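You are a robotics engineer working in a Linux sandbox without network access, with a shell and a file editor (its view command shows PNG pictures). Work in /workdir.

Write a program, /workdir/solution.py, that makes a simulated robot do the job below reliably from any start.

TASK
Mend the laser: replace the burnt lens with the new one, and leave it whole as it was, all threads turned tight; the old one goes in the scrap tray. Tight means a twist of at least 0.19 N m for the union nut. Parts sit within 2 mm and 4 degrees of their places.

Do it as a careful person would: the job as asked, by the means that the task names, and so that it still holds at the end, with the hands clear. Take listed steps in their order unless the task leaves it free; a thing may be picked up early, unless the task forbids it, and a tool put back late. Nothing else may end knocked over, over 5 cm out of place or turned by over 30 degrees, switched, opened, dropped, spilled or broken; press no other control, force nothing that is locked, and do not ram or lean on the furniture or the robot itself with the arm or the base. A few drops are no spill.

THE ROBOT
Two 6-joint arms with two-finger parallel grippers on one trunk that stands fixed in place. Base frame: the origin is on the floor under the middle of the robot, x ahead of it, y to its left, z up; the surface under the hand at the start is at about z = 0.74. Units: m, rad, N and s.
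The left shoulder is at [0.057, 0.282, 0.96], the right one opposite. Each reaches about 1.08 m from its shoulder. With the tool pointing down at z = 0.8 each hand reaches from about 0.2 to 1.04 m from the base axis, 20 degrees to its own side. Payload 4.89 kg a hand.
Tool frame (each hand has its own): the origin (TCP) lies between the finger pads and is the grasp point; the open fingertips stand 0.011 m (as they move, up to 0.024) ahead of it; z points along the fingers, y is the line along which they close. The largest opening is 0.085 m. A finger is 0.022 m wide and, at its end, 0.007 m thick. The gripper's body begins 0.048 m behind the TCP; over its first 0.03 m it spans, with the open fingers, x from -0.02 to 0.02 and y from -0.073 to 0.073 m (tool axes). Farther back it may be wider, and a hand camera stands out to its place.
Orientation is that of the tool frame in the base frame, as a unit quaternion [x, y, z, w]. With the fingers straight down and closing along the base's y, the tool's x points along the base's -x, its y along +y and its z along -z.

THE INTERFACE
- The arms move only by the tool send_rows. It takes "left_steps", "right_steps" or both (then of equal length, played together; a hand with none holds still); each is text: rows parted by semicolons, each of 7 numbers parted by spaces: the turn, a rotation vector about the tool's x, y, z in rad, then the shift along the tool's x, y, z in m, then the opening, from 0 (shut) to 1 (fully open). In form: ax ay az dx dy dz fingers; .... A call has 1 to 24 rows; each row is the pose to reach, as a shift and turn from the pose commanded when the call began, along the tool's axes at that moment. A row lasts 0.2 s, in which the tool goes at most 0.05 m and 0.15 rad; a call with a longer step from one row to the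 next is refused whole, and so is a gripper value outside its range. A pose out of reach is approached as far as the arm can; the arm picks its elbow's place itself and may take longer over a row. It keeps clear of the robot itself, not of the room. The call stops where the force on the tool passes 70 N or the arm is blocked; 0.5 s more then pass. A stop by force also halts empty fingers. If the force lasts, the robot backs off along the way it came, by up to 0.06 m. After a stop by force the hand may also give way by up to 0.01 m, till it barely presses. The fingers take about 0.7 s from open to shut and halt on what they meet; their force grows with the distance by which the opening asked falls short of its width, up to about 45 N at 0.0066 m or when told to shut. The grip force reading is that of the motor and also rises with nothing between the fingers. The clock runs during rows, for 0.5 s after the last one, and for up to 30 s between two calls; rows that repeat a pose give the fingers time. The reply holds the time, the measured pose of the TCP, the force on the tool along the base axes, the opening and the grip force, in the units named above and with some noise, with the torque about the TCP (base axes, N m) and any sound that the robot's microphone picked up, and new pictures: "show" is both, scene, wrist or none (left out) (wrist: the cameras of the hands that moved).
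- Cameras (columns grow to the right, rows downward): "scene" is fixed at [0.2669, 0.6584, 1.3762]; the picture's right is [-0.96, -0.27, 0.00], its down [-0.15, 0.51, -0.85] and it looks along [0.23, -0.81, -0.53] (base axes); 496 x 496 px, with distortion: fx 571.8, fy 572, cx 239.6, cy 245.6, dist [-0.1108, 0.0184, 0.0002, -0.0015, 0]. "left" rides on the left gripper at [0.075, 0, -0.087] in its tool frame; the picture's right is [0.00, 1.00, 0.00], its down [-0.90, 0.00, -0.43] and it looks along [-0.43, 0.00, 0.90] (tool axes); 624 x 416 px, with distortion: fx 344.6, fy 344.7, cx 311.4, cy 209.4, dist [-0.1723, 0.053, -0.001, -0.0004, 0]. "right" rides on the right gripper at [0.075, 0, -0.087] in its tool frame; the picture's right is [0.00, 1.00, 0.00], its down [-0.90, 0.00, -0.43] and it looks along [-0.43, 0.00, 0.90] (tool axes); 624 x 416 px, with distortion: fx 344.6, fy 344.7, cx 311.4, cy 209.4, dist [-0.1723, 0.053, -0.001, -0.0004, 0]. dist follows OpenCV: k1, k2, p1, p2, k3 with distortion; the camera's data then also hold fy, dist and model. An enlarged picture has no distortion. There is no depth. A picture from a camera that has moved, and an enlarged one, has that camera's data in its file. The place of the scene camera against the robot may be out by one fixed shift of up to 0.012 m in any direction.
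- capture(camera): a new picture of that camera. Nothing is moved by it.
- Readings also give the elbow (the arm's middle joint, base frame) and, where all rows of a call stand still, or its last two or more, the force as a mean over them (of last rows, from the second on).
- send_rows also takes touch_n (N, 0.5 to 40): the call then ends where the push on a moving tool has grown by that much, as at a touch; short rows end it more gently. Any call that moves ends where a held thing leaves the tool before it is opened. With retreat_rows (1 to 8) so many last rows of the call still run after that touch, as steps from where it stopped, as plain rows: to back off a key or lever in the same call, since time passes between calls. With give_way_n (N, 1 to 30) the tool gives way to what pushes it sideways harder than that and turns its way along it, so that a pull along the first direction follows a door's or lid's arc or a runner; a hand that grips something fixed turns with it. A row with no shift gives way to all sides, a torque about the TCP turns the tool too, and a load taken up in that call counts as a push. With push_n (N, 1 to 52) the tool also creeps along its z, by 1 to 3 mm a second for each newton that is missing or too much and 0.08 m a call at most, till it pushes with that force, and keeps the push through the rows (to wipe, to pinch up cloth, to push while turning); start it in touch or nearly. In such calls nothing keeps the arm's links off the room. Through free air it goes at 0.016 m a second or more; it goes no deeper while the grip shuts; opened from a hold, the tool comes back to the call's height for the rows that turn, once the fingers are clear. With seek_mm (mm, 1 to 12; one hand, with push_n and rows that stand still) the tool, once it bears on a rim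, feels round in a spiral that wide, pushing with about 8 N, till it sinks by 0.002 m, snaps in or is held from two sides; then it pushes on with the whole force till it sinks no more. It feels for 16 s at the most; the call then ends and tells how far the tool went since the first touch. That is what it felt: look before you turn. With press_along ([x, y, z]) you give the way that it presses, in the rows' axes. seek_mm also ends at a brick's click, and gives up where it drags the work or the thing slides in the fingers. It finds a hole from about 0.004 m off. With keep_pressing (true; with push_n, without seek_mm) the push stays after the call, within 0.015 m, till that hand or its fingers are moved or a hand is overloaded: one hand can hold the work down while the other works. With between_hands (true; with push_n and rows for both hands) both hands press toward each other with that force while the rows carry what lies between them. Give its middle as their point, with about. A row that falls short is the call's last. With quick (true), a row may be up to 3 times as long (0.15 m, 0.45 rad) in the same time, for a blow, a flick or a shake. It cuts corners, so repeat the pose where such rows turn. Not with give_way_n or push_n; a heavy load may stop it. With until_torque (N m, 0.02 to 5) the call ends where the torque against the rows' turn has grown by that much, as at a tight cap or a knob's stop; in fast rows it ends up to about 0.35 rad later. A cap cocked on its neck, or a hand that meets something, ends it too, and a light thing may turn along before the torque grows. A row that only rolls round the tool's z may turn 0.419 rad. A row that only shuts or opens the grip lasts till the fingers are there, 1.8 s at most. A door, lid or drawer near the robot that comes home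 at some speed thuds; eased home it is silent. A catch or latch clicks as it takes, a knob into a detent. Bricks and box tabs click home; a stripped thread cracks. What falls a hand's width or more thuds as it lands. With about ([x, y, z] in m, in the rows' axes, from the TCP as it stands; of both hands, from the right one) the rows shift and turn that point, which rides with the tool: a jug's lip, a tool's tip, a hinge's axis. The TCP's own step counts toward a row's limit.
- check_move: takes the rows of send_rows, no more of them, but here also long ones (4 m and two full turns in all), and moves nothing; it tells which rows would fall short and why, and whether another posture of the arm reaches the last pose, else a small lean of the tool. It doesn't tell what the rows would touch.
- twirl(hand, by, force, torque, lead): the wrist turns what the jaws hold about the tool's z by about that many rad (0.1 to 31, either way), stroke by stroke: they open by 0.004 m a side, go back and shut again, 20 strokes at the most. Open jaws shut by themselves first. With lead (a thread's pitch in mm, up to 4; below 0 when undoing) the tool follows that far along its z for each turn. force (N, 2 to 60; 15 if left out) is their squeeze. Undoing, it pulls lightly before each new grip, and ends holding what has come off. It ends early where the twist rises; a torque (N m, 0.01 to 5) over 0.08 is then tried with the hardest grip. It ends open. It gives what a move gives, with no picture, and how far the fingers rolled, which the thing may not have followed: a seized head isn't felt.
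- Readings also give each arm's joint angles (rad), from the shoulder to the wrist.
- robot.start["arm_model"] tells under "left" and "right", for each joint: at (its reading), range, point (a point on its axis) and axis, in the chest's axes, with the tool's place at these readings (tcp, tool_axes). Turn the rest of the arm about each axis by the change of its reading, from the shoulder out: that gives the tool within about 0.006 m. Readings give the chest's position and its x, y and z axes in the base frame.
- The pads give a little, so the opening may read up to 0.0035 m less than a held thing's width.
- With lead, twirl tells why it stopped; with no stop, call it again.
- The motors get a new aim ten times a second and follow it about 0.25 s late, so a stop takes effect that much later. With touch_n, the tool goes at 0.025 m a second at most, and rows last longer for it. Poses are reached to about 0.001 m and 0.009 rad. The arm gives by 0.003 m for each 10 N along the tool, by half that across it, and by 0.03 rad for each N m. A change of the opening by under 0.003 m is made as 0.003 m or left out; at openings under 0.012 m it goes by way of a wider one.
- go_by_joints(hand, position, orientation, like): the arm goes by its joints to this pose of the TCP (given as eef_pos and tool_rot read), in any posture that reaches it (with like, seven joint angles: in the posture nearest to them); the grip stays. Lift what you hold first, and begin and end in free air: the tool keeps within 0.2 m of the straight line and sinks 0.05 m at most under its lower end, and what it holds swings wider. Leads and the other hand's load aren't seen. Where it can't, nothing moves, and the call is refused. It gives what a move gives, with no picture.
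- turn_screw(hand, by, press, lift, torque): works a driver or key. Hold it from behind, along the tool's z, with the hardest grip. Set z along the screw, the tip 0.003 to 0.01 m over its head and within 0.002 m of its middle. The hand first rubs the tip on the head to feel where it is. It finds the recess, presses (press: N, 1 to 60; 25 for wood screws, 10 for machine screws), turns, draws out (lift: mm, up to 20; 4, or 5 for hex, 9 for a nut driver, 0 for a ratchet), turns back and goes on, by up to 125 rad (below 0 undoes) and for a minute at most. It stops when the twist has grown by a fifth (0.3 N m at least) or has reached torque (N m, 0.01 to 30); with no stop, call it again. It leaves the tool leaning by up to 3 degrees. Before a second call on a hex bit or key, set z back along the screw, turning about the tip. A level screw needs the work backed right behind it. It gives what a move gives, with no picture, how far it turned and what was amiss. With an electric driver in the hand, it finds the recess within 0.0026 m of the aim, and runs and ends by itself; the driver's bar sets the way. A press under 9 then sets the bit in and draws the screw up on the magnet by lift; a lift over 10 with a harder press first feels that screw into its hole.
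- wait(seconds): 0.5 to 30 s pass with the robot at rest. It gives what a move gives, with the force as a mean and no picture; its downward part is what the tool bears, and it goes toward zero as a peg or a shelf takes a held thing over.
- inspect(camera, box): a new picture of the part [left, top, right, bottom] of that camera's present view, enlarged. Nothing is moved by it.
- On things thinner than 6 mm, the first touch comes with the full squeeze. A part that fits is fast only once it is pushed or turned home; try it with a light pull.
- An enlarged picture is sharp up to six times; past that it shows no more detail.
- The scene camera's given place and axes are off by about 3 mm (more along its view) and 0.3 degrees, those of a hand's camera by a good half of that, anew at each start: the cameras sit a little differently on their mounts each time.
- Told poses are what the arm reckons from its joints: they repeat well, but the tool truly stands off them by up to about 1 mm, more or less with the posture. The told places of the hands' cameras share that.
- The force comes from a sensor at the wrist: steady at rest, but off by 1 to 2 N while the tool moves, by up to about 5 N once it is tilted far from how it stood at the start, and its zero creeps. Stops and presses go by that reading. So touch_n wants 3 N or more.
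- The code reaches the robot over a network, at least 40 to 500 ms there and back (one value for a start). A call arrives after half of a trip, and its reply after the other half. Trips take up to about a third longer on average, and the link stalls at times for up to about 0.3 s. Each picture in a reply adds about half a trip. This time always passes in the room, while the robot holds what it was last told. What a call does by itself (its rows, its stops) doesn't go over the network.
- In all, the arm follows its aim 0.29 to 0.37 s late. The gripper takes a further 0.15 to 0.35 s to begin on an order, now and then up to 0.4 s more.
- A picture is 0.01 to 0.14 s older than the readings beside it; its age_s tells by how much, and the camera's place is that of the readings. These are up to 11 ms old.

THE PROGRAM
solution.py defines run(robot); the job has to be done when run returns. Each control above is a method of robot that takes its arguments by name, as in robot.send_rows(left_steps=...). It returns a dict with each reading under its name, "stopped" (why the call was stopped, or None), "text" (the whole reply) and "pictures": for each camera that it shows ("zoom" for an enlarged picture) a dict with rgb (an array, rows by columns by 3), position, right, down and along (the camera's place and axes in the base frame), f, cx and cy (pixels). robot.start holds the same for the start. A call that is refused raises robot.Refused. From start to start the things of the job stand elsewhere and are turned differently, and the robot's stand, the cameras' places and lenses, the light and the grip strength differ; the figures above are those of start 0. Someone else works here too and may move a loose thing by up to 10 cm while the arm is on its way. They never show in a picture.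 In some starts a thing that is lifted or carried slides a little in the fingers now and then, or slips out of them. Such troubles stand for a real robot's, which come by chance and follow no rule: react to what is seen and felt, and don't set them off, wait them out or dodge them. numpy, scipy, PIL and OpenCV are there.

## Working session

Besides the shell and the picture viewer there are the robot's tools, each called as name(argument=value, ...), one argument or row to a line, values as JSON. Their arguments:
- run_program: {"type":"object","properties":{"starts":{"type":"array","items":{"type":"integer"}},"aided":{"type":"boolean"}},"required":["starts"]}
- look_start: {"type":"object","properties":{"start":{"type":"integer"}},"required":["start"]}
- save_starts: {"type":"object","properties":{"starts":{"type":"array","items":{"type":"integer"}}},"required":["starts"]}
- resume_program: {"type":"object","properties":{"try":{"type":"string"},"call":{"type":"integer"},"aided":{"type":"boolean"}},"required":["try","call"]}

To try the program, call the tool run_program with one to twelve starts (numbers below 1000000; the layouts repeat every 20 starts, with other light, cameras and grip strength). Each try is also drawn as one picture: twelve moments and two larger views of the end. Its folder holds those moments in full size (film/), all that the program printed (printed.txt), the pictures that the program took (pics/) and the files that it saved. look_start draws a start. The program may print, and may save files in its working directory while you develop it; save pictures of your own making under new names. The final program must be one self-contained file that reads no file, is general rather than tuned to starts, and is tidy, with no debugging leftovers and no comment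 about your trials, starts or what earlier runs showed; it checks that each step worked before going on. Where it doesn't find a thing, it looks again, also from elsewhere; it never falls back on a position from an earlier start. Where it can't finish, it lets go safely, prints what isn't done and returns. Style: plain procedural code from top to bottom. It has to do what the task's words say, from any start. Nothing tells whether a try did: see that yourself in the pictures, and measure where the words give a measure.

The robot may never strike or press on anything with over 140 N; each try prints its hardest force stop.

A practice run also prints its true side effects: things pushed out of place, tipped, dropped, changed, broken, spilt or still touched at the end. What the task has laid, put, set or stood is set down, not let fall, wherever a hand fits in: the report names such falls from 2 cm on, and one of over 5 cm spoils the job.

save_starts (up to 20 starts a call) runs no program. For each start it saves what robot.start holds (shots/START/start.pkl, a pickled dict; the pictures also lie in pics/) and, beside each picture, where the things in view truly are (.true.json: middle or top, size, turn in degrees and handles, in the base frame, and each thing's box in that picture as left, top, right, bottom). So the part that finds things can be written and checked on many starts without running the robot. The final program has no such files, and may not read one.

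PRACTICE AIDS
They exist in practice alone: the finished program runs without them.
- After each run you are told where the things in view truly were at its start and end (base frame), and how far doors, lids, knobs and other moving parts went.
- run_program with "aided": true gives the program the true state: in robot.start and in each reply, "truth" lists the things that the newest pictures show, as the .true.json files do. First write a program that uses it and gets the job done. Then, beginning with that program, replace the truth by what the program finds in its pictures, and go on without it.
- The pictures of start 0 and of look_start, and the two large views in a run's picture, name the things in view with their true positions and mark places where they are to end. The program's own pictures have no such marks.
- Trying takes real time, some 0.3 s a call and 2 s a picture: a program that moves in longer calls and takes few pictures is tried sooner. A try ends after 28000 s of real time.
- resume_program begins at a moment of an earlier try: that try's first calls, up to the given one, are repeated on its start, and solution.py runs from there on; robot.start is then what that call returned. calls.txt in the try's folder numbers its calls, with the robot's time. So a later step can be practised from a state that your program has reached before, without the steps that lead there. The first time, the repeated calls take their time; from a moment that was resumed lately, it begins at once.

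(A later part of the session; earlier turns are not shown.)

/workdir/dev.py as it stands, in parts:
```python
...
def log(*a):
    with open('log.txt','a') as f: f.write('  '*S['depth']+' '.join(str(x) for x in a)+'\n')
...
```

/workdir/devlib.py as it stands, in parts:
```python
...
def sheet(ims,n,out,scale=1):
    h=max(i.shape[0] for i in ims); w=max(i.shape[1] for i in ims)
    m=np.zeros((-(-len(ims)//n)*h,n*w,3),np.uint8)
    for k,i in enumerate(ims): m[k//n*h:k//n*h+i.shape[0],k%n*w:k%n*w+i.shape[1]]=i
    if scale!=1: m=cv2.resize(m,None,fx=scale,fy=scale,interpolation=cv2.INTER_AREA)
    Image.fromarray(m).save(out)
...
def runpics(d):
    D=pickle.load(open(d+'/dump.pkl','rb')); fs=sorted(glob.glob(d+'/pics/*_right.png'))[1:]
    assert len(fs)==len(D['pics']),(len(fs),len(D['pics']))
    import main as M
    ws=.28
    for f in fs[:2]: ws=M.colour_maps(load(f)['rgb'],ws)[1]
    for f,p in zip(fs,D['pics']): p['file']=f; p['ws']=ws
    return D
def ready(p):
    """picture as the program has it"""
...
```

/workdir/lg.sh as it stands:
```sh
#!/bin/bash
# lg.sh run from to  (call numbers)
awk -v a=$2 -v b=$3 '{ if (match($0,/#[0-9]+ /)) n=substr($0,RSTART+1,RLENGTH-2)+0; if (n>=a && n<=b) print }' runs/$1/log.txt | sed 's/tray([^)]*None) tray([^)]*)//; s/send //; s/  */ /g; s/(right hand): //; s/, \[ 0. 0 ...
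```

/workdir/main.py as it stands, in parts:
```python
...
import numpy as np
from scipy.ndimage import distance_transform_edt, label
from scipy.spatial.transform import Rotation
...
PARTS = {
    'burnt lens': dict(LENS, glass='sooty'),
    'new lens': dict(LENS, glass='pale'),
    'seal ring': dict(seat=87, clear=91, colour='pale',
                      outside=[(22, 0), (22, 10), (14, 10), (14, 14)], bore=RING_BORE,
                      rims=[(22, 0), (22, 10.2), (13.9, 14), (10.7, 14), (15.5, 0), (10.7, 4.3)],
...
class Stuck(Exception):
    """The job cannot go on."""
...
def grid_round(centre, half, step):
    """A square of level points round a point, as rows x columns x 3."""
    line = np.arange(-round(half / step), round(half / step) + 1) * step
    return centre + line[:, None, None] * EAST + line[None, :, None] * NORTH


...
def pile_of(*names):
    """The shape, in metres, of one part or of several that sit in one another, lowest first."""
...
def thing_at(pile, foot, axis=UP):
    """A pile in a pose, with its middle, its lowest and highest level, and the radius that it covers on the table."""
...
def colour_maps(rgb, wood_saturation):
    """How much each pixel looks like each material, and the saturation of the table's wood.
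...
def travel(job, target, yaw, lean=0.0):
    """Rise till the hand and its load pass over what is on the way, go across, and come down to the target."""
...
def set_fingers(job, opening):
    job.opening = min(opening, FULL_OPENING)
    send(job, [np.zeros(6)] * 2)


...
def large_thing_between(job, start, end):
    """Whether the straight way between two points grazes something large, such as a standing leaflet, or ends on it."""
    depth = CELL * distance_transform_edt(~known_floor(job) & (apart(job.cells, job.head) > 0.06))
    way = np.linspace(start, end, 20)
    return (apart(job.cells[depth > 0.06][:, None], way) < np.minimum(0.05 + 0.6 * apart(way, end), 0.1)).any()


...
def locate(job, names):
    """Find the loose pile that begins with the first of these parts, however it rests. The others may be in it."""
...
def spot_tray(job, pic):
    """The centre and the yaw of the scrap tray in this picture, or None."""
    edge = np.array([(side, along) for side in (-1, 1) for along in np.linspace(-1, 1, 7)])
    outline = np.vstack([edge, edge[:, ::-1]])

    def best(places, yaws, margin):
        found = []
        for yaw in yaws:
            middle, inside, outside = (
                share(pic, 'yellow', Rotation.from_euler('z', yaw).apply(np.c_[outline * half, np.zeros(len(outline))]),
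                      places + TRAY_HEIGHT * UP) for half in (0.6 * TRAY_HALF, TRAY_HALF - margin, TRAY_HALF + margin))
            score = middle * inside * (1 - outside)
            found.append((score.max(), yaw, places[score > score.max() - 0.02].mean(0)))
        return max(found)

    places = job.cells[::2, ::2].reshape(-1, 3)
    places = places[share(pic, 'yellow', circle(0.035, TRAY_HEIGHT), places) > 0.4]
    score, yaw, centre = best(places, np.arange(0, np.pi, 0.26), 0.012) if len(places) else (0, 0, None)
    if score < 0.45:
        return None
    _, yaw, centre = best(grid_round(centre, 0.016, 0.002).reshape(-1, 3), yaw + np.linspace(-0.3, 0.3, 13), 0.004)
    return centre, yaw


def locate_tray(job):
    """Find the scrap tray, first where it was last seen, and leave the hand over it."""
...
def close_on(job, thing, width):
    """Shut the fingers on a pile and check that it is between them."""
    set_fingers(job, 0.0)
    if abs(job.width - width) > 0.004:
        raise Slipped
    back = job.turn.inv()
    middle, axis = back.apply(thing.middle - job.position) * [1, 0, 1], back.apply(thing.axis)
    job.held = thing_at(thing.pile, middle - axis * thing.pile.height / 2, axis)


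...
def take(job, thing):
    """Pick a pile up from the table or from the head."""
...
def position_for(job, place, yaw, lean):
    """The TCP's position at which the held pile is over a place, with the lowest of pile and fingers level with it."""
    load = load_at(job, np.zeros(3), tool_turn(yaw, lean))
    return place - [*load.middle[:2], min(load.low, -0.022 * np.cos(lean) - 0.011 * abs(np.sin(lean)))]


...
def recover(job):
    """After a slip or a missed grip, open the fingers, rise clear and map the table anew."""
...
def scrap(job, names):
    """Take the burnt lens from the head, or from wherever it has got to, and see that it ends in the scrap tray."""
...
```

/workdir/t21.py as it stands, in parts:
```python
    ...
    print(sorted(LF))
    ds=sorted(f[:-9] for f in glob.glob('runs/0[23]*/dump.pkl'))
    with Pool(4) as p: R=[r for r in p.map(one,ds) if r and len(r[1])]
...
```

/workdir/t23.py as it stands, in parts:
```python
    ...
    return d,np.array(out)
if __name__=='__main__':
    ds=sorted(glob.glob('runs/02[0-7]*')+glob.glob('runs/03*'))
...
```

View /workdir/runs/034_start15002/film.png

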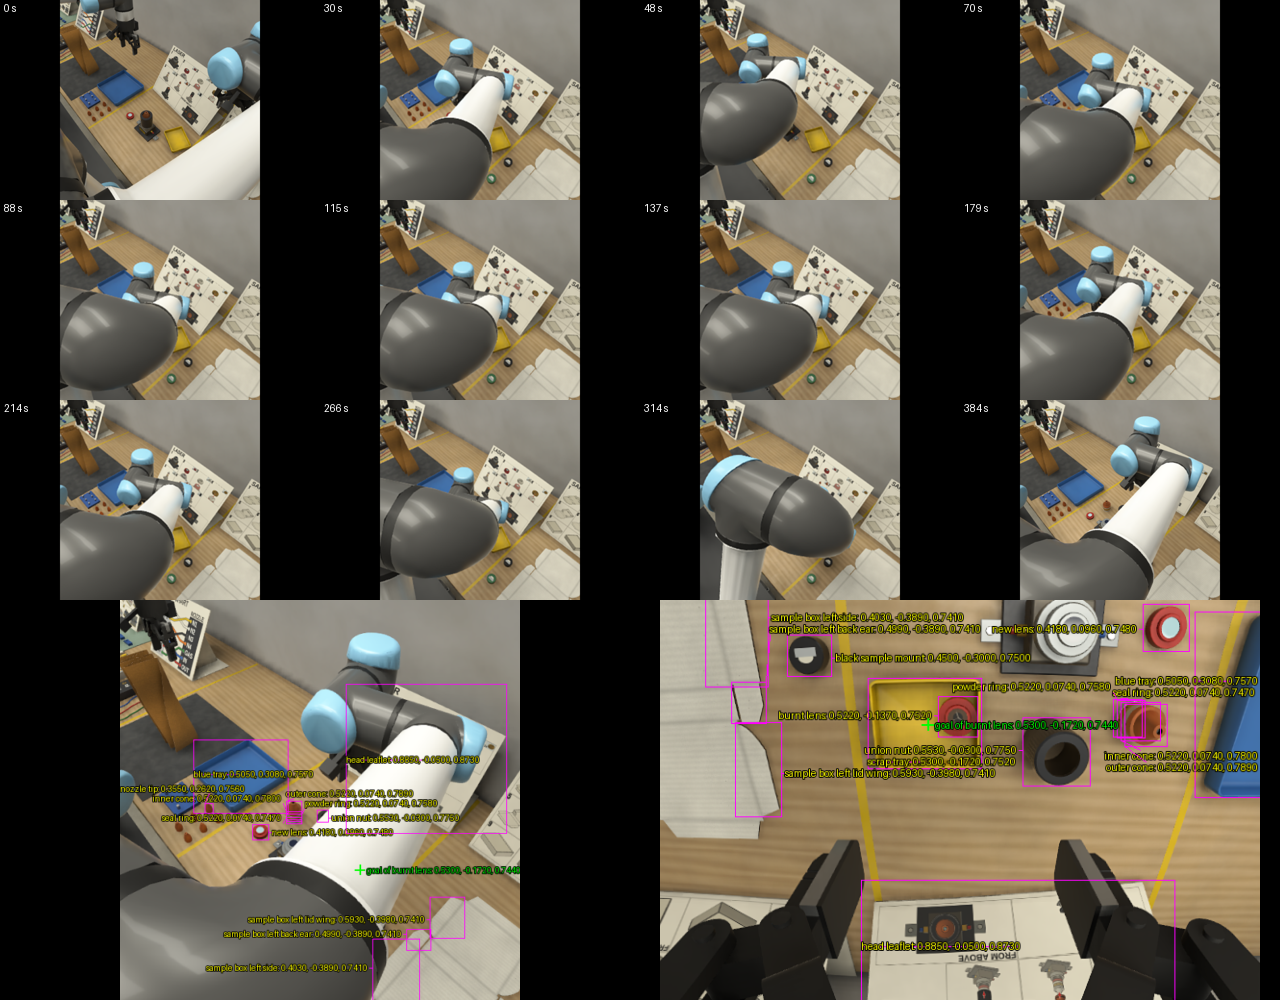

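```bash
cd /workdir && ./lg.sh 034_start15002 186 235 150 | grep -v -e fit_rims -e '>> \(reach\|lift\|let_go\)' | sed 's/ Tz [-0-9.]*//; s/ g [0-9.]*//; s/ t[0-9.]* / /; s/ w 0.0[0-9]*//' | cut -c1-100; grep -n spot_tray runs/034_start15002/log.txt | head -4
```

```text
 #186 n2 p [ 511.7 -147.3 768.2] F [0.9, -0.3, 3.5] 
 #187 n3 p [ 511. -147.9 782.7] F [0.3, 0.9, -0.5] 
 << look_at_load True foot [ 0.5 -0. 23. ] tilt 0.1
 >> locate_tray 
 #189 n3 p [ 510.5 -147.7 853.6] F [0.7, 0.4, -1.0] 
 #190 n4 p [ 514.5 -205.8 909.4] F [0.8, 0.9, -0.8] 
 << spot_tray ([ 713.2 -205.7 739.9], 3.170)
 #192 n9 p [ 723.1 -205.9 909.7] F [-0.6, 0.1, 0.4] 
 << spot_tray ([ 765.1 -264.1 739.9], 1.560)
 #194 n4 p [ 775.3 -263.9 909.7] F [-0.7, 1.2, 0.5] 
 << spot_tray ([ 817.3 -367.7 739.9], 1.560)
 #196 n5 p [ 827.5 -367.7 909.6] F [-1.4, 1.4, 0.2] 
 << spot_tray None
 #198 n22 p [ 429.8 -35.4 1069.2] F [1.0, 0.3, -0.5] 
 << spot_tray ([ 536.2 -382.7 739.9], 1.920)
 #200 n16 p [ 546.3 -383.1 909.9] F [0.6, 0.5, -0.5] 
 << spot_tray ([ 746.2 -383.7 739.9], 3.170)
 #202 n9 p [ 755.9 -384. 909.9] F [-0.3, -0.1, -0.8] 
 << spot_tray ([ 798.2 -388.7 739.9], 1.620)
 #204 n3 p [ 808.4 -388.4 909.6] F [0.5, 0.1, -0.9] 
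 << spot_tray None
 #206 n24 p [ 398.5 -0.5 1046.9] F [1.1, 0.1, -1.0] 
 #207 n4 p [ 330.5 64.4 1069.2] F [1.6, 0.1, -0.3] 
 << spot_tray ([685.2 144.3 739.9], 0.310)
 #209 n17 p [695. 144.1 909.6] F [0.1, 0.0, 0.1] 
 << spot_tray ([738.2 41.3 739.9], 1.610)
 #211 n5 p [748.1 41.4 910.2] F [-0.6, 0.7, 0.6] 
 << spot_tray ([ 804.2 -130.7 739.9], 0.110)
 #213 n8 p [ 814. -130.3 910.2] F [0.1, 1.2, -0.8] 
 << spot_tray None
 #215 n21 p [ 330.5 -135.2 1069.9] F [0.8, -0.1, -0.2] 
 << spot_tray ([ 372.2 -221.7 739.9], 3.170)
 #217 n12 p [ 382.2 -221.2 909.7] F [1.4, 0.3, -0.9] 
 << spot_tray ([ 584.2 -221.7 739.9], 3.220)
 #219 n9 p [ 594.5 -221.1 909.7] F [0.5, 0.0, -0.1] 
 << spot_tray ([ 794.9 -223.4 739.9], 3.070)
 !! locate_tray Stuck the scrap tray was not found
!! scrap Stuck the scrap tray was not found
>> withdraw 
 >> park 
 << parking_pose ([ 523.2 -135.7 739.9], 0.000)
 >> set_down [ 523.2 -135.7 739.9] 0.000 0.002
 #221 n5 p [ 523.5 -135.3 853.9] F [1.0, -0.4, -0.5] 
 #222 n3 p [ 523.1 -136.1 792.9] F [1.0, 0.3, -0.7] 
 << look_at_load True foot [-1.6 -0. 24.2] tilt 0.1
 #224 {'touch_n': 4} n6 p [ 521.5 -135.2 770.5] F [0.7, -0.3, -0.3] 
 #225 {'touch_n': 4} n21 p [ 521.6 -135.3 768. ] F [1.6, 0.2, 1.6] stopped in row 6 TOUCH
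 #226 n2 p [ 521.6 -135.3 768. ] F [1.0, -0.1, 1.3] 
 #227 n2 p [ 521.6 -135.3 768. ] F [0.9, 0.1, 1.1] 
 #228 n2 p [ 521.9 -135.2 789.7] F [0.8, 0.4, -0.2] 
 << set_down True
 #229 n2 p [ 521.8 -135.2 789.8] F [0.6, 0.1, -0.2] 
 #230 n11 p [ 520.7 -135.9 1040.4] F [0.3, -0.3, -0.6] 
51:  << spot_tray ([ 496.2 -180.7  739.9], 1.140)  cpu0.0
55:  << spot_tray ([ 500.2 -182.7  739.9], 1.090)  cpu0.0
113:    << spot_tray ([ 497.2 -180.7  739.9], 1.190)  cpu0.0
248:    << spot_tray ([ 504.2 -205.7  739.9], -0.050)  cpu0.0
```

```bash
cd /workdir && python - <<'E'
import sys; sys.path.insert(0,'/workdir')
from devlib import *
import main as M
D=runpics('runs/034_start15002'); print(D['pics'][0]['ws'],D['job']['wood_saturation'],D['job']['camera_error'])
ims=[]
for p in D['pics']:
    if p['n'] in (163,191,199):
        q=ready(p); print(p['n'],M.colour_maps(q['rgb'],p['ws'])[1],p['held'] and p['held'][1],p['width'])
        ims+=[q['rgb'],np.dstack([q['yellow'],q['wood'],q['open']*.5]).__mul__(255).astype(np.uint8)]
sheet(ims,2,'a.png',.7)
E
```

```text
0.41584563 0.41584563 [-0.00161248  0.00037553 -0.00131656]
163 0.41600007 None 0.0708
191 0.4188357 [ 0.00054743 -0.          0.022991  ] 0.0464
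199 0.4152348 [ 0.00054743 -0.          0.022991  ] 0.0464
```

View /workdir/a.png

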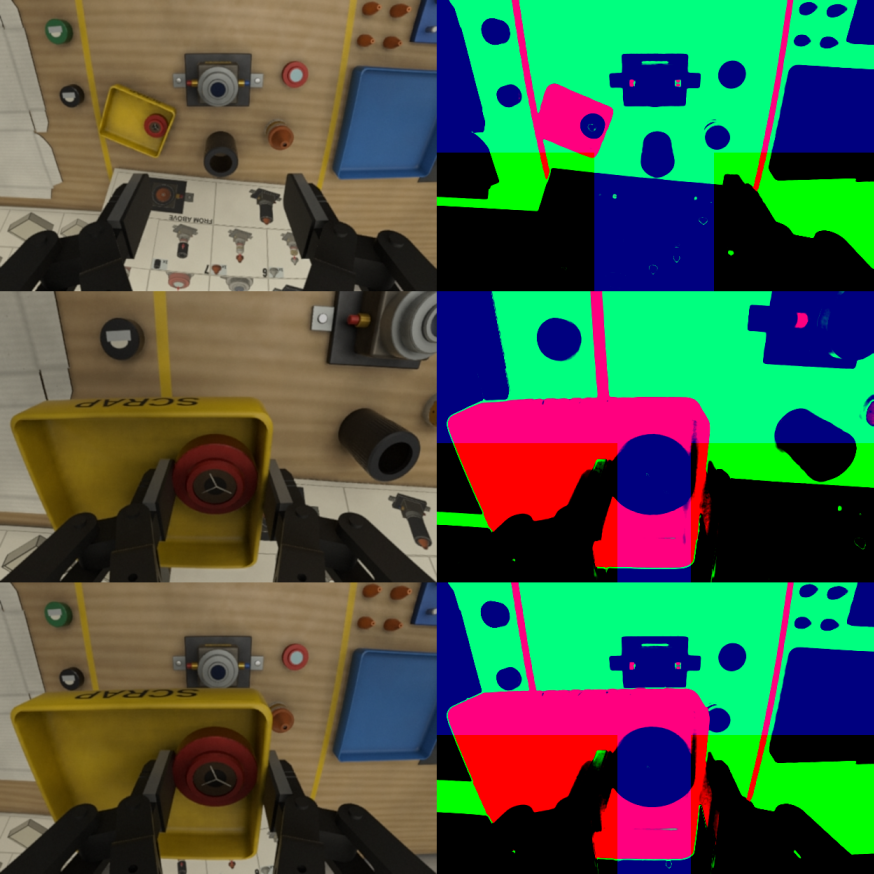

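```bash
cd /workdir && python - <<'E'
import glob,re,numpy as np,collections
H=collections.Counter(); odd=[]
for f in sorted(glob.glob('runs/0[23]*/log.txt')):
    L=open(f).read().split('\n')
    for i,l in enumerate(L):
        if '<< reach_for' in l:
            n=next((x for x in L[i+1:i+4] if '#' in x and ' w ' in x),None)
            if not n: continue
            w=float(re.search(r' w ([\d.]+)',n)[1])*1000; nom=min((44,58,71),key=lambda v:abs(v-w)); d=w-nom
            H[(nom,round(d*2)/2)]+=1
            if d>.9 or d<-2: odd.append((f[5:-8],n.split()[0],round(d,1),re.sub(r' +',' ',l)[13:75]))
print(sorted(H.items()))
for o in odd: print(o)
E
python - <<'E'
s=open('/workdir/main.py').read()
def rep(a,b,n=1):
    global s
    assert s.count(a)==n,(s.count(a),a)
    s=s.replace(a,b)
rep("from scipy.ndimage import distance_transform_edt, label","from scipy.ndimage import binary_fill_holes, distance_transform_edt, label")
rep('''    outline = np.vstack([edge, edge[:, ::-1]])
''','''    outline = np.vstack([edge, edge[:, ::-1]])
    # What lies in the tray counts as part of it.
    pic = dict(pic, yellow=np.maximum(pic['yellow'], binary_fill_holes(pic['yellow'] > 0.3) & (pic['yellow'] <= 0.3)))
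''')
open('/workdir/main_try.py','w').write(s)
E
cat > t25.py <<'E'
import sys; sys.path.insert(0,'/workdir')
from devlib import *
import main as M, main_try as N, re
from types import SimpleNamespace
from multiprocessing import Pool
def one(d):
    try: D=runpics(d)
    except Exception: return []
    j=SimpleNamespace(**D['job']); L=open(d+'/log.txt').read(); out=[]
    ns=[int(x) for x in re.findall(r'#(\d+) capture[^#]*<< spot_tray',L)]
    for p in D['pics']:
        t=p.get('full',{}).get('scrap tray')
        if p['n'] not in ns or not t or p['held']: continue
        q=ready(p); b=p['full'].get('burnt lens'); inside=bool(b) and np.linalg.norm(np.subtract(b['centre'],t['centre'])[:2])<.06
        row=[d[5:],p['n'],inside]
        for X in (M,N):
            r=X.spot_tray(j,q)
            row+=[np.nan,np.nan] if r is None else [np.linalg.norm(r[0][:2]-t['centre'][:2])*1000,abs((np.degrees(r[1])-t['yaw']+90)%180-90)]
        out.append(row)
    return out
if __name__=='__main__':
    with Pool(2) as p: R=sum(p.map(one,sorted(f[:-9] for f in glob.glob('runs/0[23]*/dump.pkl'))),[])
    for ins in (False,True):
        a=np.array([r[3:] for r in R if r[2]==ins]); print(ins,len(a),'nan',np.isnan(a).sum(0),'med',np.nanmedian(a,0).round(1),'p95',np.nanpercentile(a,95,axis=0).round(1),'max',np.nanmax(a,0).round(1))
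    for r in R:
        if r[3]>8 or r[4]>12 or r[5]>8 or r[6]>12: print(r[:3],np.round(r[3:]))
E
python t25.py | head -40
```

```text
[((44, -44.0), 5), ((44, -1.0), 41), ((44, -0.5), 96), ((44, 0.0), 77), ((44, 0.5), 1), ((44, 2.5), 1), ((58, -1.5), 4), ((58, -1.0), 51), ((58, -0.5), 97), ((58, 0.0), 44), ((58, 1.5), 2), ((71, -4.5), 1), ((71, -1.0), 2)]
('026_start1027', '#128', -44.0, ' <burnt foot [872.4 54.6 765. ] tilt 128 hd -29> cpu0.1')
('026_start1027', '#179', -44.0, ' <burnt foot [875.2 53.1 768.1] tilt 180 hd 0> cpu0.1')
('026_start1027', '#208', -44.0, ' <burnt foot [874.5 52.6 768.9] tilt 180 hd 0> cpu0.1')
('032_start11003', '#130', 1.6, ' <nut foot [ 467.7 -223.4 815.7] tilt 158 hd 161> cpu0.1')
('032_start12000', '#304', -44.0, ' <nut foot [296.7 276.7 771.3] tilt 92 hd 159> cpu0.1')
('032_start12000', '#418', -44.0, ' <nut foot [398.4 334. 767.9] tilt 90 hd 147> cpu0.1')
('032_start12000', '#438', -4.6, ' <nut foot [398.7 333.9 768. ] tilt 90 hd 147> cpu0.1')
('032_start12001', '#125', 1.5, ' <nut foot [687.6 76. 811. ] tilt 180 hd 0> cpu0.1')
('034_start15002', '#186', 2.7, ' <burnt foot [ 511. -147.8 742.7] tilt 0 hd 0> cpu0.1')
False 177 nan [4 4 4 4] med [2.7 0.7 2.7 0.7] p95 [7.9 4.5 7.9 4.5] max [11.7 89.  11.7 89. ]
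True 41 nan [2 2 2 2] med [3.2 0.8 3.2 0.8] p95 [7.7 4.4 7.7 4.4] max [9.  4.5 9.  4.5]
['026_start1027', 82, np.False_] [9. 1. 9. 1.]
['026_start1027', 99, np.False_] [8. 1. 8. 1.]
['026_start1033', 35, False] [9. 1. 9. 1.]
['026_start1033', 82, np.False_] [9. 1. 9. 1.]
['026_start6034', 138, np.True_] [9. 4. 9. 4.]
['030_start2047', 35, False] [8. 4. 8. 4.]
['030_start2047', 188, np.True_] [8. 4. 8. 4.]
['030_start3007', 246, np.False_] [12. 85. 12. 85.]
['030_start4027', 35, False] [12. 89. 12. 89.]
['030_start87', 35, False] [11. 88. 11. 88.]
```

```bash
cd /workdir && python - <<'E'
s=open('/workdir/main_try.py').read()
def rep(a,b,n=1):
    global s
    assert s.count(a)==n,(s.count(a),a)
    s=s.replace(a,b)
rep('''    _, yaw, centre = best(grid_round(centre, 0.016, 0.002).reshape(-1, 3), yaw + np.linspace(-0.3, 0.3, 13), 0.004)
    return centre, yaw
''','''    yaws = np.add.outer([yaw, yaw + np.pi / 2], np.linspace(-0.3, 0.3, 13)).ravel()
    _, yaw, centre = best(grid_round(centre, 0.016, 0.002).reshape(-1, 3), yaws, 0.004)
    return None if large_thing_between(job, job.head, centre) else (centre, yaw)
''')
rep("    if abs(job.width - width) > 0.004:\n","    if not -0.004 < job.width - width < 0.0018:\n")
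rep('''    """Shut the fingers on a pile and check that it is between them."""''','''    """Shut the fingers on a pile and check that it is between them, and nothing else with it."""''')
open('/workdir/main_try.py','w').write(s)
E
sed -i 's/j=SimpleNamespace(\*\*D\[.job.\]);/j=SimpleNamespace(**D["job"]); j.ever_bare=getattr(j,"ever_bare",j.wood);/' t25.py; python t25.py | head -40; python - <<'E'
import sys; sys.path.insert(0,'/workdir')
from devlib import *
import main as M, main_try as N
from types import SimpleNamespace
D=runpics('runs/034_start15002'); j=SimpleNamespace(**D['job']); j.tray=None
j.ever_bare=j.ever_bare&(j.cells[...,0]<.62)
for p in D['pics']:
    if p['n'] in (163,170,171,175,176,177,178,191): q=ready(p); print(p['n'],M.spot_tray(j,q),N.spot_tray(j,q))
E
```

```text
False 177 nan [4 4 4 4] med [2.7 0.7 2.7 0.7] p95 [7.9 4.5 7.4 4.5] max [11.7 89.   9.2  5.1]
True 41 nan [2 2 2 2] med [3.2 0.8 3.2 0.8] p95 [7.7 4.4 7.7 4.4] max [9.  4.5 9.  4.5]
['026_start1027', 82, np.False_] [9. 1. 9. 1.]
['026_start1027', 99, np.False_] [8. 1. 8. 1.]
['026_start1033', 35, False] [9. 1. 9. 1.]
['026_start1033', 82, np.False_] [9. 1. 9. 1.]
['026_start6034', 138, np.True_] [9. 4. 9. 4.]
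['030_start2047', 35, False] [8. 4. 8. 4.]
['030_start2047', 188, np.True_] [8. 4. 8. 4.]
['030_start3007', 246, np.False_] [12. 85.  7.  5.]
['030_start4027', 35, False] [12. 89.  5.  4.]
['030_start87', 35, False] [11. 88.  3.  5.]
163 (array([ 0.50419229, -0.20574282,  0.7399    ]), np.float64(-0.05000000000000002)) (array([ 0.49819229, -0.17974282,  0.7399    ]), np.float64(1.19))
171 (array([ 0.50019229, -0.19274282,  0.7399    ]), np.float64(2.7)) (array([ 0.49819229, -0.17974282,  0.7399    ]), np.float64(1.19))
176 (array([ 0.50419229, -0.20174282,  0.7399    ]), np.float64(0.04999999999999999)) (array([ 0.49952563, -0.18240948,  0.7399    ]), np.float64(1.1400000000000001))
178 (array([ 0.50119229, -0.17974282,  0.7399    ]), np.float64(1.1400000000000001)) (array([ 0.50119229, -0.18040948,  0.7399    ]), np.float64(1.1400000000000001))
191 (array([ 0.71285896, -0.20707615,  0.7399    ]), np.float64(3.0700000000000003)) None
```

```bash
cd /workdir && cp main_try.py main.py && cat > intray.py <<'E'
"""development only: drops a lens into the scrap tray again and again"""
import sys,os,numpy as np
sys.path.insert(0,'/workdir')
import dev
def patch(spy):
    M=dev.M; start=int(os.getcwd().split('start')[-1].split('_')[0]); rng=np.random.default_rng(start); B=('burnt lens',)
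    def state():
        spy.capture(camera='right'); t=dev.S['full']['scrap tray']; l=dev.S['full']['new lens']; a=np.radians(t['yaw'])
        d=(np.array(l['centre'])-t['centre'])*1000; u=np.array([[np.cos(a),np.sin(a),0],[-np.sin(a),np.cos(a),0],[0,0,1]])@d
        return 'lens%s tilt %d tray%s %d'%(np.round(u).astype(int).tolist(),l['tilt'],np.round(np.array(t['centre'][:2])*1000).astype(int).tolist(),t['yaw'])
    def take_off(job,names):
        M.PARTS['burnt lens']=M.PARTS['new lens']; M.pile_of.cache_clear(); M.find_on_head=lambda j,n:None
        t=job.loose.pop('new lens'); job.loose['burnt lens']=M.thing_at(M.pile_of(*B),t.foot)
        for k in range(6):
            try:
                M.take(job,M.locate(job,B)); M.locate_tray(job)
                off=rng.choice([-1,1],2)*[.034,.024]*np.minimum(rng.uniform(.2,1.5,2),1.08); h=rng.uniform(.03,.14)
                place=job.tray[0]+M.Rotation.from_euler('z',job.tray[1]).apply([*off,h])
                M.travel(job,M.position_for(job,place,0,0),0.0); job.held=None; M.set_fingers(job,job.width+.006)
            except M.Slipped: dev.log('NATURAL')
            M.recover(job); dev.log('DROP',state()); n=dev.S['n']
            M.scrap(job,B); dev.log('DONE',state(),'calls',dev.S['n']-n)
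        raise M.Stuck('experiment over')
    M.take_off=take_off
def run(robot): dev.run(robot,patch)
E
printf "import sys\nsys.path.insert(0,'/workdir')\nfrom intray import run\n" > solution.py; python -c "import main"; awk 'length>120{print FILENAME": "FNR}' main.py
```

```text
(no output)
```

run_program(
  starts=[16002,16003,16007,16011],
  aided=true,
)

```text
start 16002: the program ran to its end; ended at 426 s after 231 calls; force stops 0; side effects: none; picture: runs/035_start16002/film.png
truly, at the start (base frame, m): new lens middle [0.418, 0.096, 0.748], turned -71.0 degrees; outer cone middle [0.43, -0.035, 0.876], turned -90.0 degrees; union nut middle [0.43, -0.035, 0.839], turned -90.0 degrees; scrap tray top [0.5, -0.183, 0.744], turned 65.0 degrees; blue tray middle [0.505, 0.308, 0.757], turned -90.0 degrees; nozzle tip middle [0.355, 0.212, 0.756], turned 90.0 degrees; sample box left lid wing middle [0.593, -0.398, 0.741], turned to 0.0 degrees (shut 90.0, open 0.0); sample box left back ear middle [0.499, -0.389, 0.741], turned to 0.0 degrees (shut 90.0, open 0.0); box leaflet middle [0.819, -0.5, 0.873], turned -90.0 degrees; black sample mount middle [0.45, -0.3, 0.75], turned -90.0 degrees; head leaflet middle [0.723, -0.049, 0.873], turned -96.0 degrees; nozzle tip middle [0.305, 0.212, 0.756], turned 90.0 degrees; sample box lid middle [0.591, -0.5, 0.741], turned to 0.0 degrees (shut 90.0, open 0.0); sample box back wall middle [0.5, -0.5, 0.741], turned to -0.0 degrees (shut 90.0, open 0.0); sample box lid flap middle [0.677, -0.5, 0.741], turned to 0.0 degrees (shut 90.0, open 0.0); scrap tray middle [0.5, -0.183, 0.752], turned -115.0 degrees
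truly, at the end (base frame, m): new lens middle [0.504, -0.151, 0.752], turned -35.0 degrees; inner cone middle [0.43, -0.035, 0.867], turned -90.0 degrees; outer cone middle [0.43, -0.035, 0.876], turned -90.0 degrees; union nut middle [0.43, -0.035, 0.839], turned -89.0 degrees; scrap tray top [0.526, -0.187, 0.744], turned 89.0 degrees; scrap tray middle [0.526, -0.187, 0.752], turned -91.0 degrees; head leaflet middle [0.723, -0.049, 0.873], turned -96.0 degrees; nozzle tip middle [0.355, 0.212, 0.756], turned 90.0 degrees; black sample mount middle [0.45, -0.3, 0.75], turned -90.0 degrees; nozzle tip middle [0.305, 0.212, 0.756], turned 90.0 degrees; blue tray middle [0.505, 0.308, 0.757], turned -90.0 degrees; green sample mount middle [0.34, -0.3, 0.75], turned -90.0 degrees; nozzle tip middle [0.255, 0.212, 0.756], turned 90.0 degrees; nozzle tip middle [0.355, 0.262, 0.756], turned 90.0 degrees
truly, parts that move: sample box left lid wing turns from 90 (shut) to 0 (open) degrees: 0 at the start, 0 to 0 on the way, 0 at the end; sample box left back ear turns from 90 (shut) to 0 (open) degrees: 0 at the start, 0 to 0 on the way, 0 at the end; sample box lid turns from 90 (shut) to 0 (open) degrees: 0 at the start, 0 to 0 on the way, 0 at the end; sample box back wall turns from 90 (shut) to 0 (open) degrees: -0 at the start, -0 to -0 on the way, -0 at the end; sample box lid flap turns from 90 (shut) to 0 (open) degrees: 0 at the start, 0 to 0 on the way, 0 at the end; sample box left side turns from 90 (shut) to 0 (open) degrees: 0 at the start, 0 to 0 on the way, 0 at the end; sample box left front ear turns from 90 (shut) to 0 (open) degrees: 0 at the start, 0 to 0 on the way, 0 at the end
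Stopped: the burnt lens could not be brought to the scrap tray. Not done: unscrew the nut; take the rings and cones off; put the burnt lens in the scrap tray; fit the new lens; put the rings and cones back; put the nut back; tighten the nut.

start 16003: the program ran to its end; ended at 324 s after 167 calls; force stops 0; side effects: none; picture: runs/035_start16003/film.png
truly, at the start (base frame, m): new lens middle [0.638, 0.118, 0.748], turned 112.0 degrees; outer cone middle [0.53, 0.065, 0.876], turned -90.0 degrees; union nut middle [0.53, 0.065, 0.839], turned -90.0 degrees; scrap tray top [0.637, -0.054, 0.744], turned 107.0 degrees; blue tray middle [0.605, 0.408, 0.757], turned -90.0 degrees; black sample mount middle [0.55, -0.2, 0.75], turned -90.0 degrees; nozzle tip middle [0.455, 0.362, 0.756], turned 90.0 degrees; scrap tray middle [0.637, -0.054, 0.752], turned -73.0 degrees; green sample mount middle [0.44, -0.2, 0.75], turned -90.0 degrees; nozzle tip middle [0.455, 0.312, 0.756], turned 90.0 degrees; nozzle tip middle [0.405, 0.362, 0.756], turned 90.0 degrees; sample box left side middle [0.503, -0.289, 0.741], turned to 0.0 degrees (shut 90.0, open 0.0); sample box left back ear middle [0.599, -0.289, 0.741], turned to 0.0 degrees (shut 90.0, open 0.0); nozzle tip middle [0.405, 0.312, 0.756], turned 90.0 degrees; sample box left front ear middle [0.406, -0.289, 0.741], turned to 0.0 degrees (shut 90.0, open 0.0); head leaflet middle [0.844, 0.093, 0.873], turned -94.0 degrees
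truly, at the end (base frame, m): new lens middle [0.617, -0.034, 0.752], turned 37.0 degrees; inner cone middle [0.53, 0.065, 0.867], turned -90.0 degrees; outer cone middle [0.53, 0.065, 0.876], turned -90.0 degrees; union nut middle [0.53, 0.065, 0.839], turned -90.0 degrees; scrap tray top [0.638, -0.053, 0.744], turned 107.0 degrees; scrap tray middle [0.638, -0.053, 0.752], turned -73.0 degrees; nozzle tip middle [0.455, 0.362, 0.756], turned 90.0 degrees; nozzle tip middle [0.405, 0.362, 0.756], turned 90.0 degrees; head leaflet middle [0.844, 0.093, 0.873], turned -94.0 degrees; nozzle tip middle [0.355, 0.362, 0.756], turned 90.0 degrees; nozzle tip middle [0.455, 0.312, 0.756], turned 90.0 degrees; nozzle tip middle [0.405, 0.312, 0.756], turned 90.0 degrees; blue tray middle [0.605, 0.408, 0.757], turned -90.0 degrees; black sample mount middle [0.55, -0.2, 0.75], turned -90.0 degrees; nozzle tip middle [0.355, 0.312, 0.756], turned 90.0 degrees; green sample mount middle [0.44, -0.2, 0.75], turned -90.0 degrees
truly, parts that move: sample box left side turns from 90 (shut) to 0 (open) degrees: 0 at the start, 0 to 0 on the way, 0 at the end; sample box left back ear turns from 90 (shut) to 0 (open) degrees: 0 at the start, 0 to 0 on the way, 0 at the end; sample box left front ear turns from 90 (shut) to 0 (open) degrees: 0 at the start, 0 to 0 on the way, 0 at the end; sample box left lid wing turns from 90 (shut) to 0 (open) degrees: 0 at the start, 0 to 0 on the way, 0 at the end; sample box lid turns from 90 (shut) to 0 (open) degrees: 0 at the start, 0 to 0 on the way, 0 at the end; sample box back wall turns from 90 (shut) to 0 (open) degrees: -0 at the start, -0 to -0 on the way, -0 at the end; sample box lid flap turns from 90 (shut) to 0 (open) degrees: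 0 at the start, 0 to 0 on the way, 0 at the end
Stopped: the burnt lens could not be brought to the scrap tray. Not done: unscrew the nut; take the rings and cones off; put the burnt lens in the scrap tray; fit the new lens; put the rings and cones back; put the nut back; tighten the nut.

start 16007: the program ran to its end; ended at 388 s after 253 calls; force stops 0; side effects: hd scrap tipped; picture: runs/035_start16007/film.png
truly, at the start (base frame, m): new lens middle [0.809, -0.054, 0.748], turned 102.0 degrees; outer cone middle [0.78, 0.065, 0.876], turned -90.0 degrees; union nut middle [0.78, 0.065, 0.839], turned -90.0 degrees; scrap tray top [0.906, -0.086, 0.744], turned 91.0 degrees; nozzle tip middle [0.605, 0.312, 0.756], turned 90.0 degrees; nozzle tip middle [0.655, 0.312, 0.756], turned 90.0 degrees; nozzle tip middle [0.605, 0.362, 0.756], turned 90.0 degrees; nozzle tip middle [0.705, 0.312, 0.756], turned 90.0 degrees; nozzle tip middle [0.655, 0.362, 0.756], turned 90.0 degrees; sample box left front ear middle [0.656, -0.289, 0.741], turned to 0.0 degrees (shut 90.0, open 0.0); green sample mount middle [0.69, -0.2, 0.75], turned -90.0 degrees; nozzle tip middle [0.705, 0.362, 0.756], turned 90.0 degrees; sample box inner wall middle [0.612, -0.4, 0.741], turned to 0.0 degrees (shut 90.0, open 0.0); sample box wall top middle [0.634, -0.4, 0.741], turned to 0.0 degrees (shut 90.0, open 0.0); sample box front wall middle [0.657, -0.4, 0.741], turned to -0.0 degrees (shut 90.0, open 0.0); sample box left side middle [0.753, -0.289, 0.741], turned to 0.0 degrees (shut 90.0, open 0.0)
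truly, at the end (base frame, m): new lens middle [0.95, 0.022, 0.765], turned 168.0 degrees; outer cone middle [0.78, 0.064, 0.876], turned -90.0 degrees; union nut middle [0.78, 0.065, 0.839], turned -90.0 degrees; scrap tray top [0.92, 0.04, 0.79], turned -12.0 degrees; green sample mount middle [0.69, -0.2, 0.75], turned -90.0 degrees; black sample mount middle [0.8, -0.2, 0.75], turned -90.0 degrees; sample box left side middle [0.753, -0.289, 0.741], turned to 0.0 degrees (shut 90.0, open 0.0); sample box left front ear middle [0.656, -0.289, 0.741], turned to 0.0 degrees (shut 90.0, open 0.0); scrap tray middle [0.918, 0.032, 0.79], turned 168.0 degrees; sample box left back ear middle [0.849, -0.289, 0.741], turned to 0.0 degrees (shut 90.0, open 0.0); nozzle tip middle [0.605, 0.362, 0.756], turned 90.0 degrees; sample box middle [0.753, -0.4, 0.741], turned -90.0 degrees; sample box left lid wing middle [0.943, -0.298, 0.741], turned to 0.0 degrees (shut 90.0, open 0.0); sample box front wall middle [0.657, -0.4, 0.741], turned to -0.0 degrees (shut 90.0, open 0.0); sample box wall top middle [0.634, -0.4, 0.741], turned to 0.0 degrees (shut 90.0, open 0.0); sample box inner wall middle [0.612, -0.4, 0.741], turned to 0.0 degrees (shut 90.0, open 0.0)
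truly, parts that move: sample box left front ear turns from 90 (shut) to 0 (open) degrees: 0 at the start, 0 to 0 on the way, 0 at the end; sample box inner wall turns from 90 (shut) to 0 (open) degrees: 0 at the start, 0 to 0 on the way, 0 at the end; sample box wall top turns from 90 (shut) to 0 (open) degrees: 0 at the start, 0 to 0 on the way, 0 at the end; sample box front wall turns from 90 (shut) to 0 (open) degrees: -0 at the start, -0 to -0 on the way, -0 at the end; sample box left side turns from 90 (shut) to 0 (open) degrees: 0 at the start, 0 to 0 on the way, 0 at the end; sample box left back ear turns from 90 (shut) to 0 (open) degrees: 0 at the start, 0 to 0 on the way, 0 at the end; sample box left lid wing turns from 90 (shut) to 0 (open) degrees: 0 at the start, 0 to 0 on the way, 0 at the end; sample box back wall turns from 90 (shut) to 0 (open) degrees: -0 at the start, -0 to -0 on the way, -0 at the end
Stopped: the burnt lens was not found. Not done: unscrew the nut; take the rings and cones off; put the burnt lens in the scrap tray; fit the new lens; put the rings and cones back; put the nut back; tighten the nut.

start 16011: the program ran to its end; ended at 271 s after 167 calls; force stops 0; side effects: none; picture: runs/035_start16011/film.png
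truly, at the start (base frame, m): new lens middle [0.62, 0.089, 0.748], turned 39.0 degrees; outer cone middle [0.53, 0.065, 0.876], turned -90.0 degrees; union nut middle [0.53, 0.065, 0.839], turned -90.0 degrees; scrap tray top [0.651, -0.093, 0.744], turned 100.0 degrees; black sample mount middle [0.55, -0.2, 0.75], turned -90.0 degrees; green sample mount middle [0.44, -0.2, 0.75], turned -90.0 degrees; nozzle tip middle [0.455, 0.312, 0.756], turned 90.0 degrees; nozzle tip middle [0.455, 0.362, 0.756], turned 90.0 degrees; scrap tray middle [0.651, -0.093, 0.752], turned -80.0 degrees; sample box left side middle [0.503, -0.289, 0.741], turned to 0.0 degrees (shut 90.0, open 0.0); nozzle tip middle [0.405, 0.312, 0.756], turned 90.0 degrees; nozzle tip middle [0.405, 0.362, 0.756], turned 90.0 degrees; sample box left back ear middle [0.599, -0.289, 0.741], turned to 0.0 degrees (shut 90.0, open 0.0); blue tray middle [0.605, 0.408, 0.757], turned -90.0 degrees; sample box left front ear middle [0.406, -0.289, 0.741], turned to 0.0 degrees (shut 90.0, open 0.0); nozzle tip middle [0.355, 0.312, 0.756], turned 90.0 degrees
truly, at the end (base frame, m): new lens middle [0.63, -0.074, 0.752], turned -123.0 degrees; inner cone middle [0.53, 0.065, 0.867], turned -90.0 degrees; outer cone middle [0.53, 0.065, 0.876], turned -90.0 degrees; union nut middle [0.53, 0.065, 0.839], turned -90.0 degrees; scrap tray top [0.65, -0.093, 0.744], turned 100.0 degrees; scrap tray middle [0.65, -0.093, 0.752], turned -80.0 degrees; head leaflet middle [0.848, 0.076, 0.873], turned -84.0 degrees; nozzle tip middle [0.455, 0.312, 0.756], turned 90.0 degrees; black sample mount middle [0.55, -0.2, 0.75], turned -90.0 degrees; nozzle tip middle [0.455, 0.362, 0.756], turned 90.0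 degrees; nozzle tip middle [0.405, 0.312, 0.756], turned 90.0 degrees; nozzle tip middle [0.405, 0.362, 0.756], turned 90.0 degrees; green sample mount middle [0.44, -0.2, 0.75], turned -90.0 degrees; nozzle tip middle [0.355, 0.362, 0.756], turned 90.0 degrees; nozzle tip middle [0.355, 0.312, 0.756], turned 90.0 degrees; blue tray middle [0.605, 0.408, 0.757], turned -90.0 degrees
truly, parts that move: sample box left side turns from 90 (shut) to 0 (open) degrees: 0 at the start, 0 to 0 on the way, 0 at the end; sample box left back ear turns from 90 (shut) to 0 (open) degrees: 0 at the start, 0 to 0 on the way, 0 at the end; sample box left front ear turns from 90 (shut) to 0 (open) degrees: 0 at the start, 0 to 0 on the way, 0 at the end; sample box left lid wing turns from 90 (shut) to 0 (open) degrees: 0 at the start, 0 to 0 on the way, 0 at the end; sample box lid turns from 90 (shut) to 0 (open) degrees: 0 at the start, 0 to 0 on the way, 0 at the end; sample box back wall turns from 90 (shut) to 0 (open) degrees: -0 at the start, -0 to -0 on the way, -0 at the end; sample box lid flap turns from 90 (shut) to 0 (open) degrees: 0 at the start, 0 to 0 on the way, 0 at the end
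Stopped: the burnt lens could not be brought to the scrap tray. Not done: unscrew the nut; take the rings and cones off; put the burnt lens in the scrap tray; fit the new lens; put the rings and cones back; put the nut back; tighten the nut.
```

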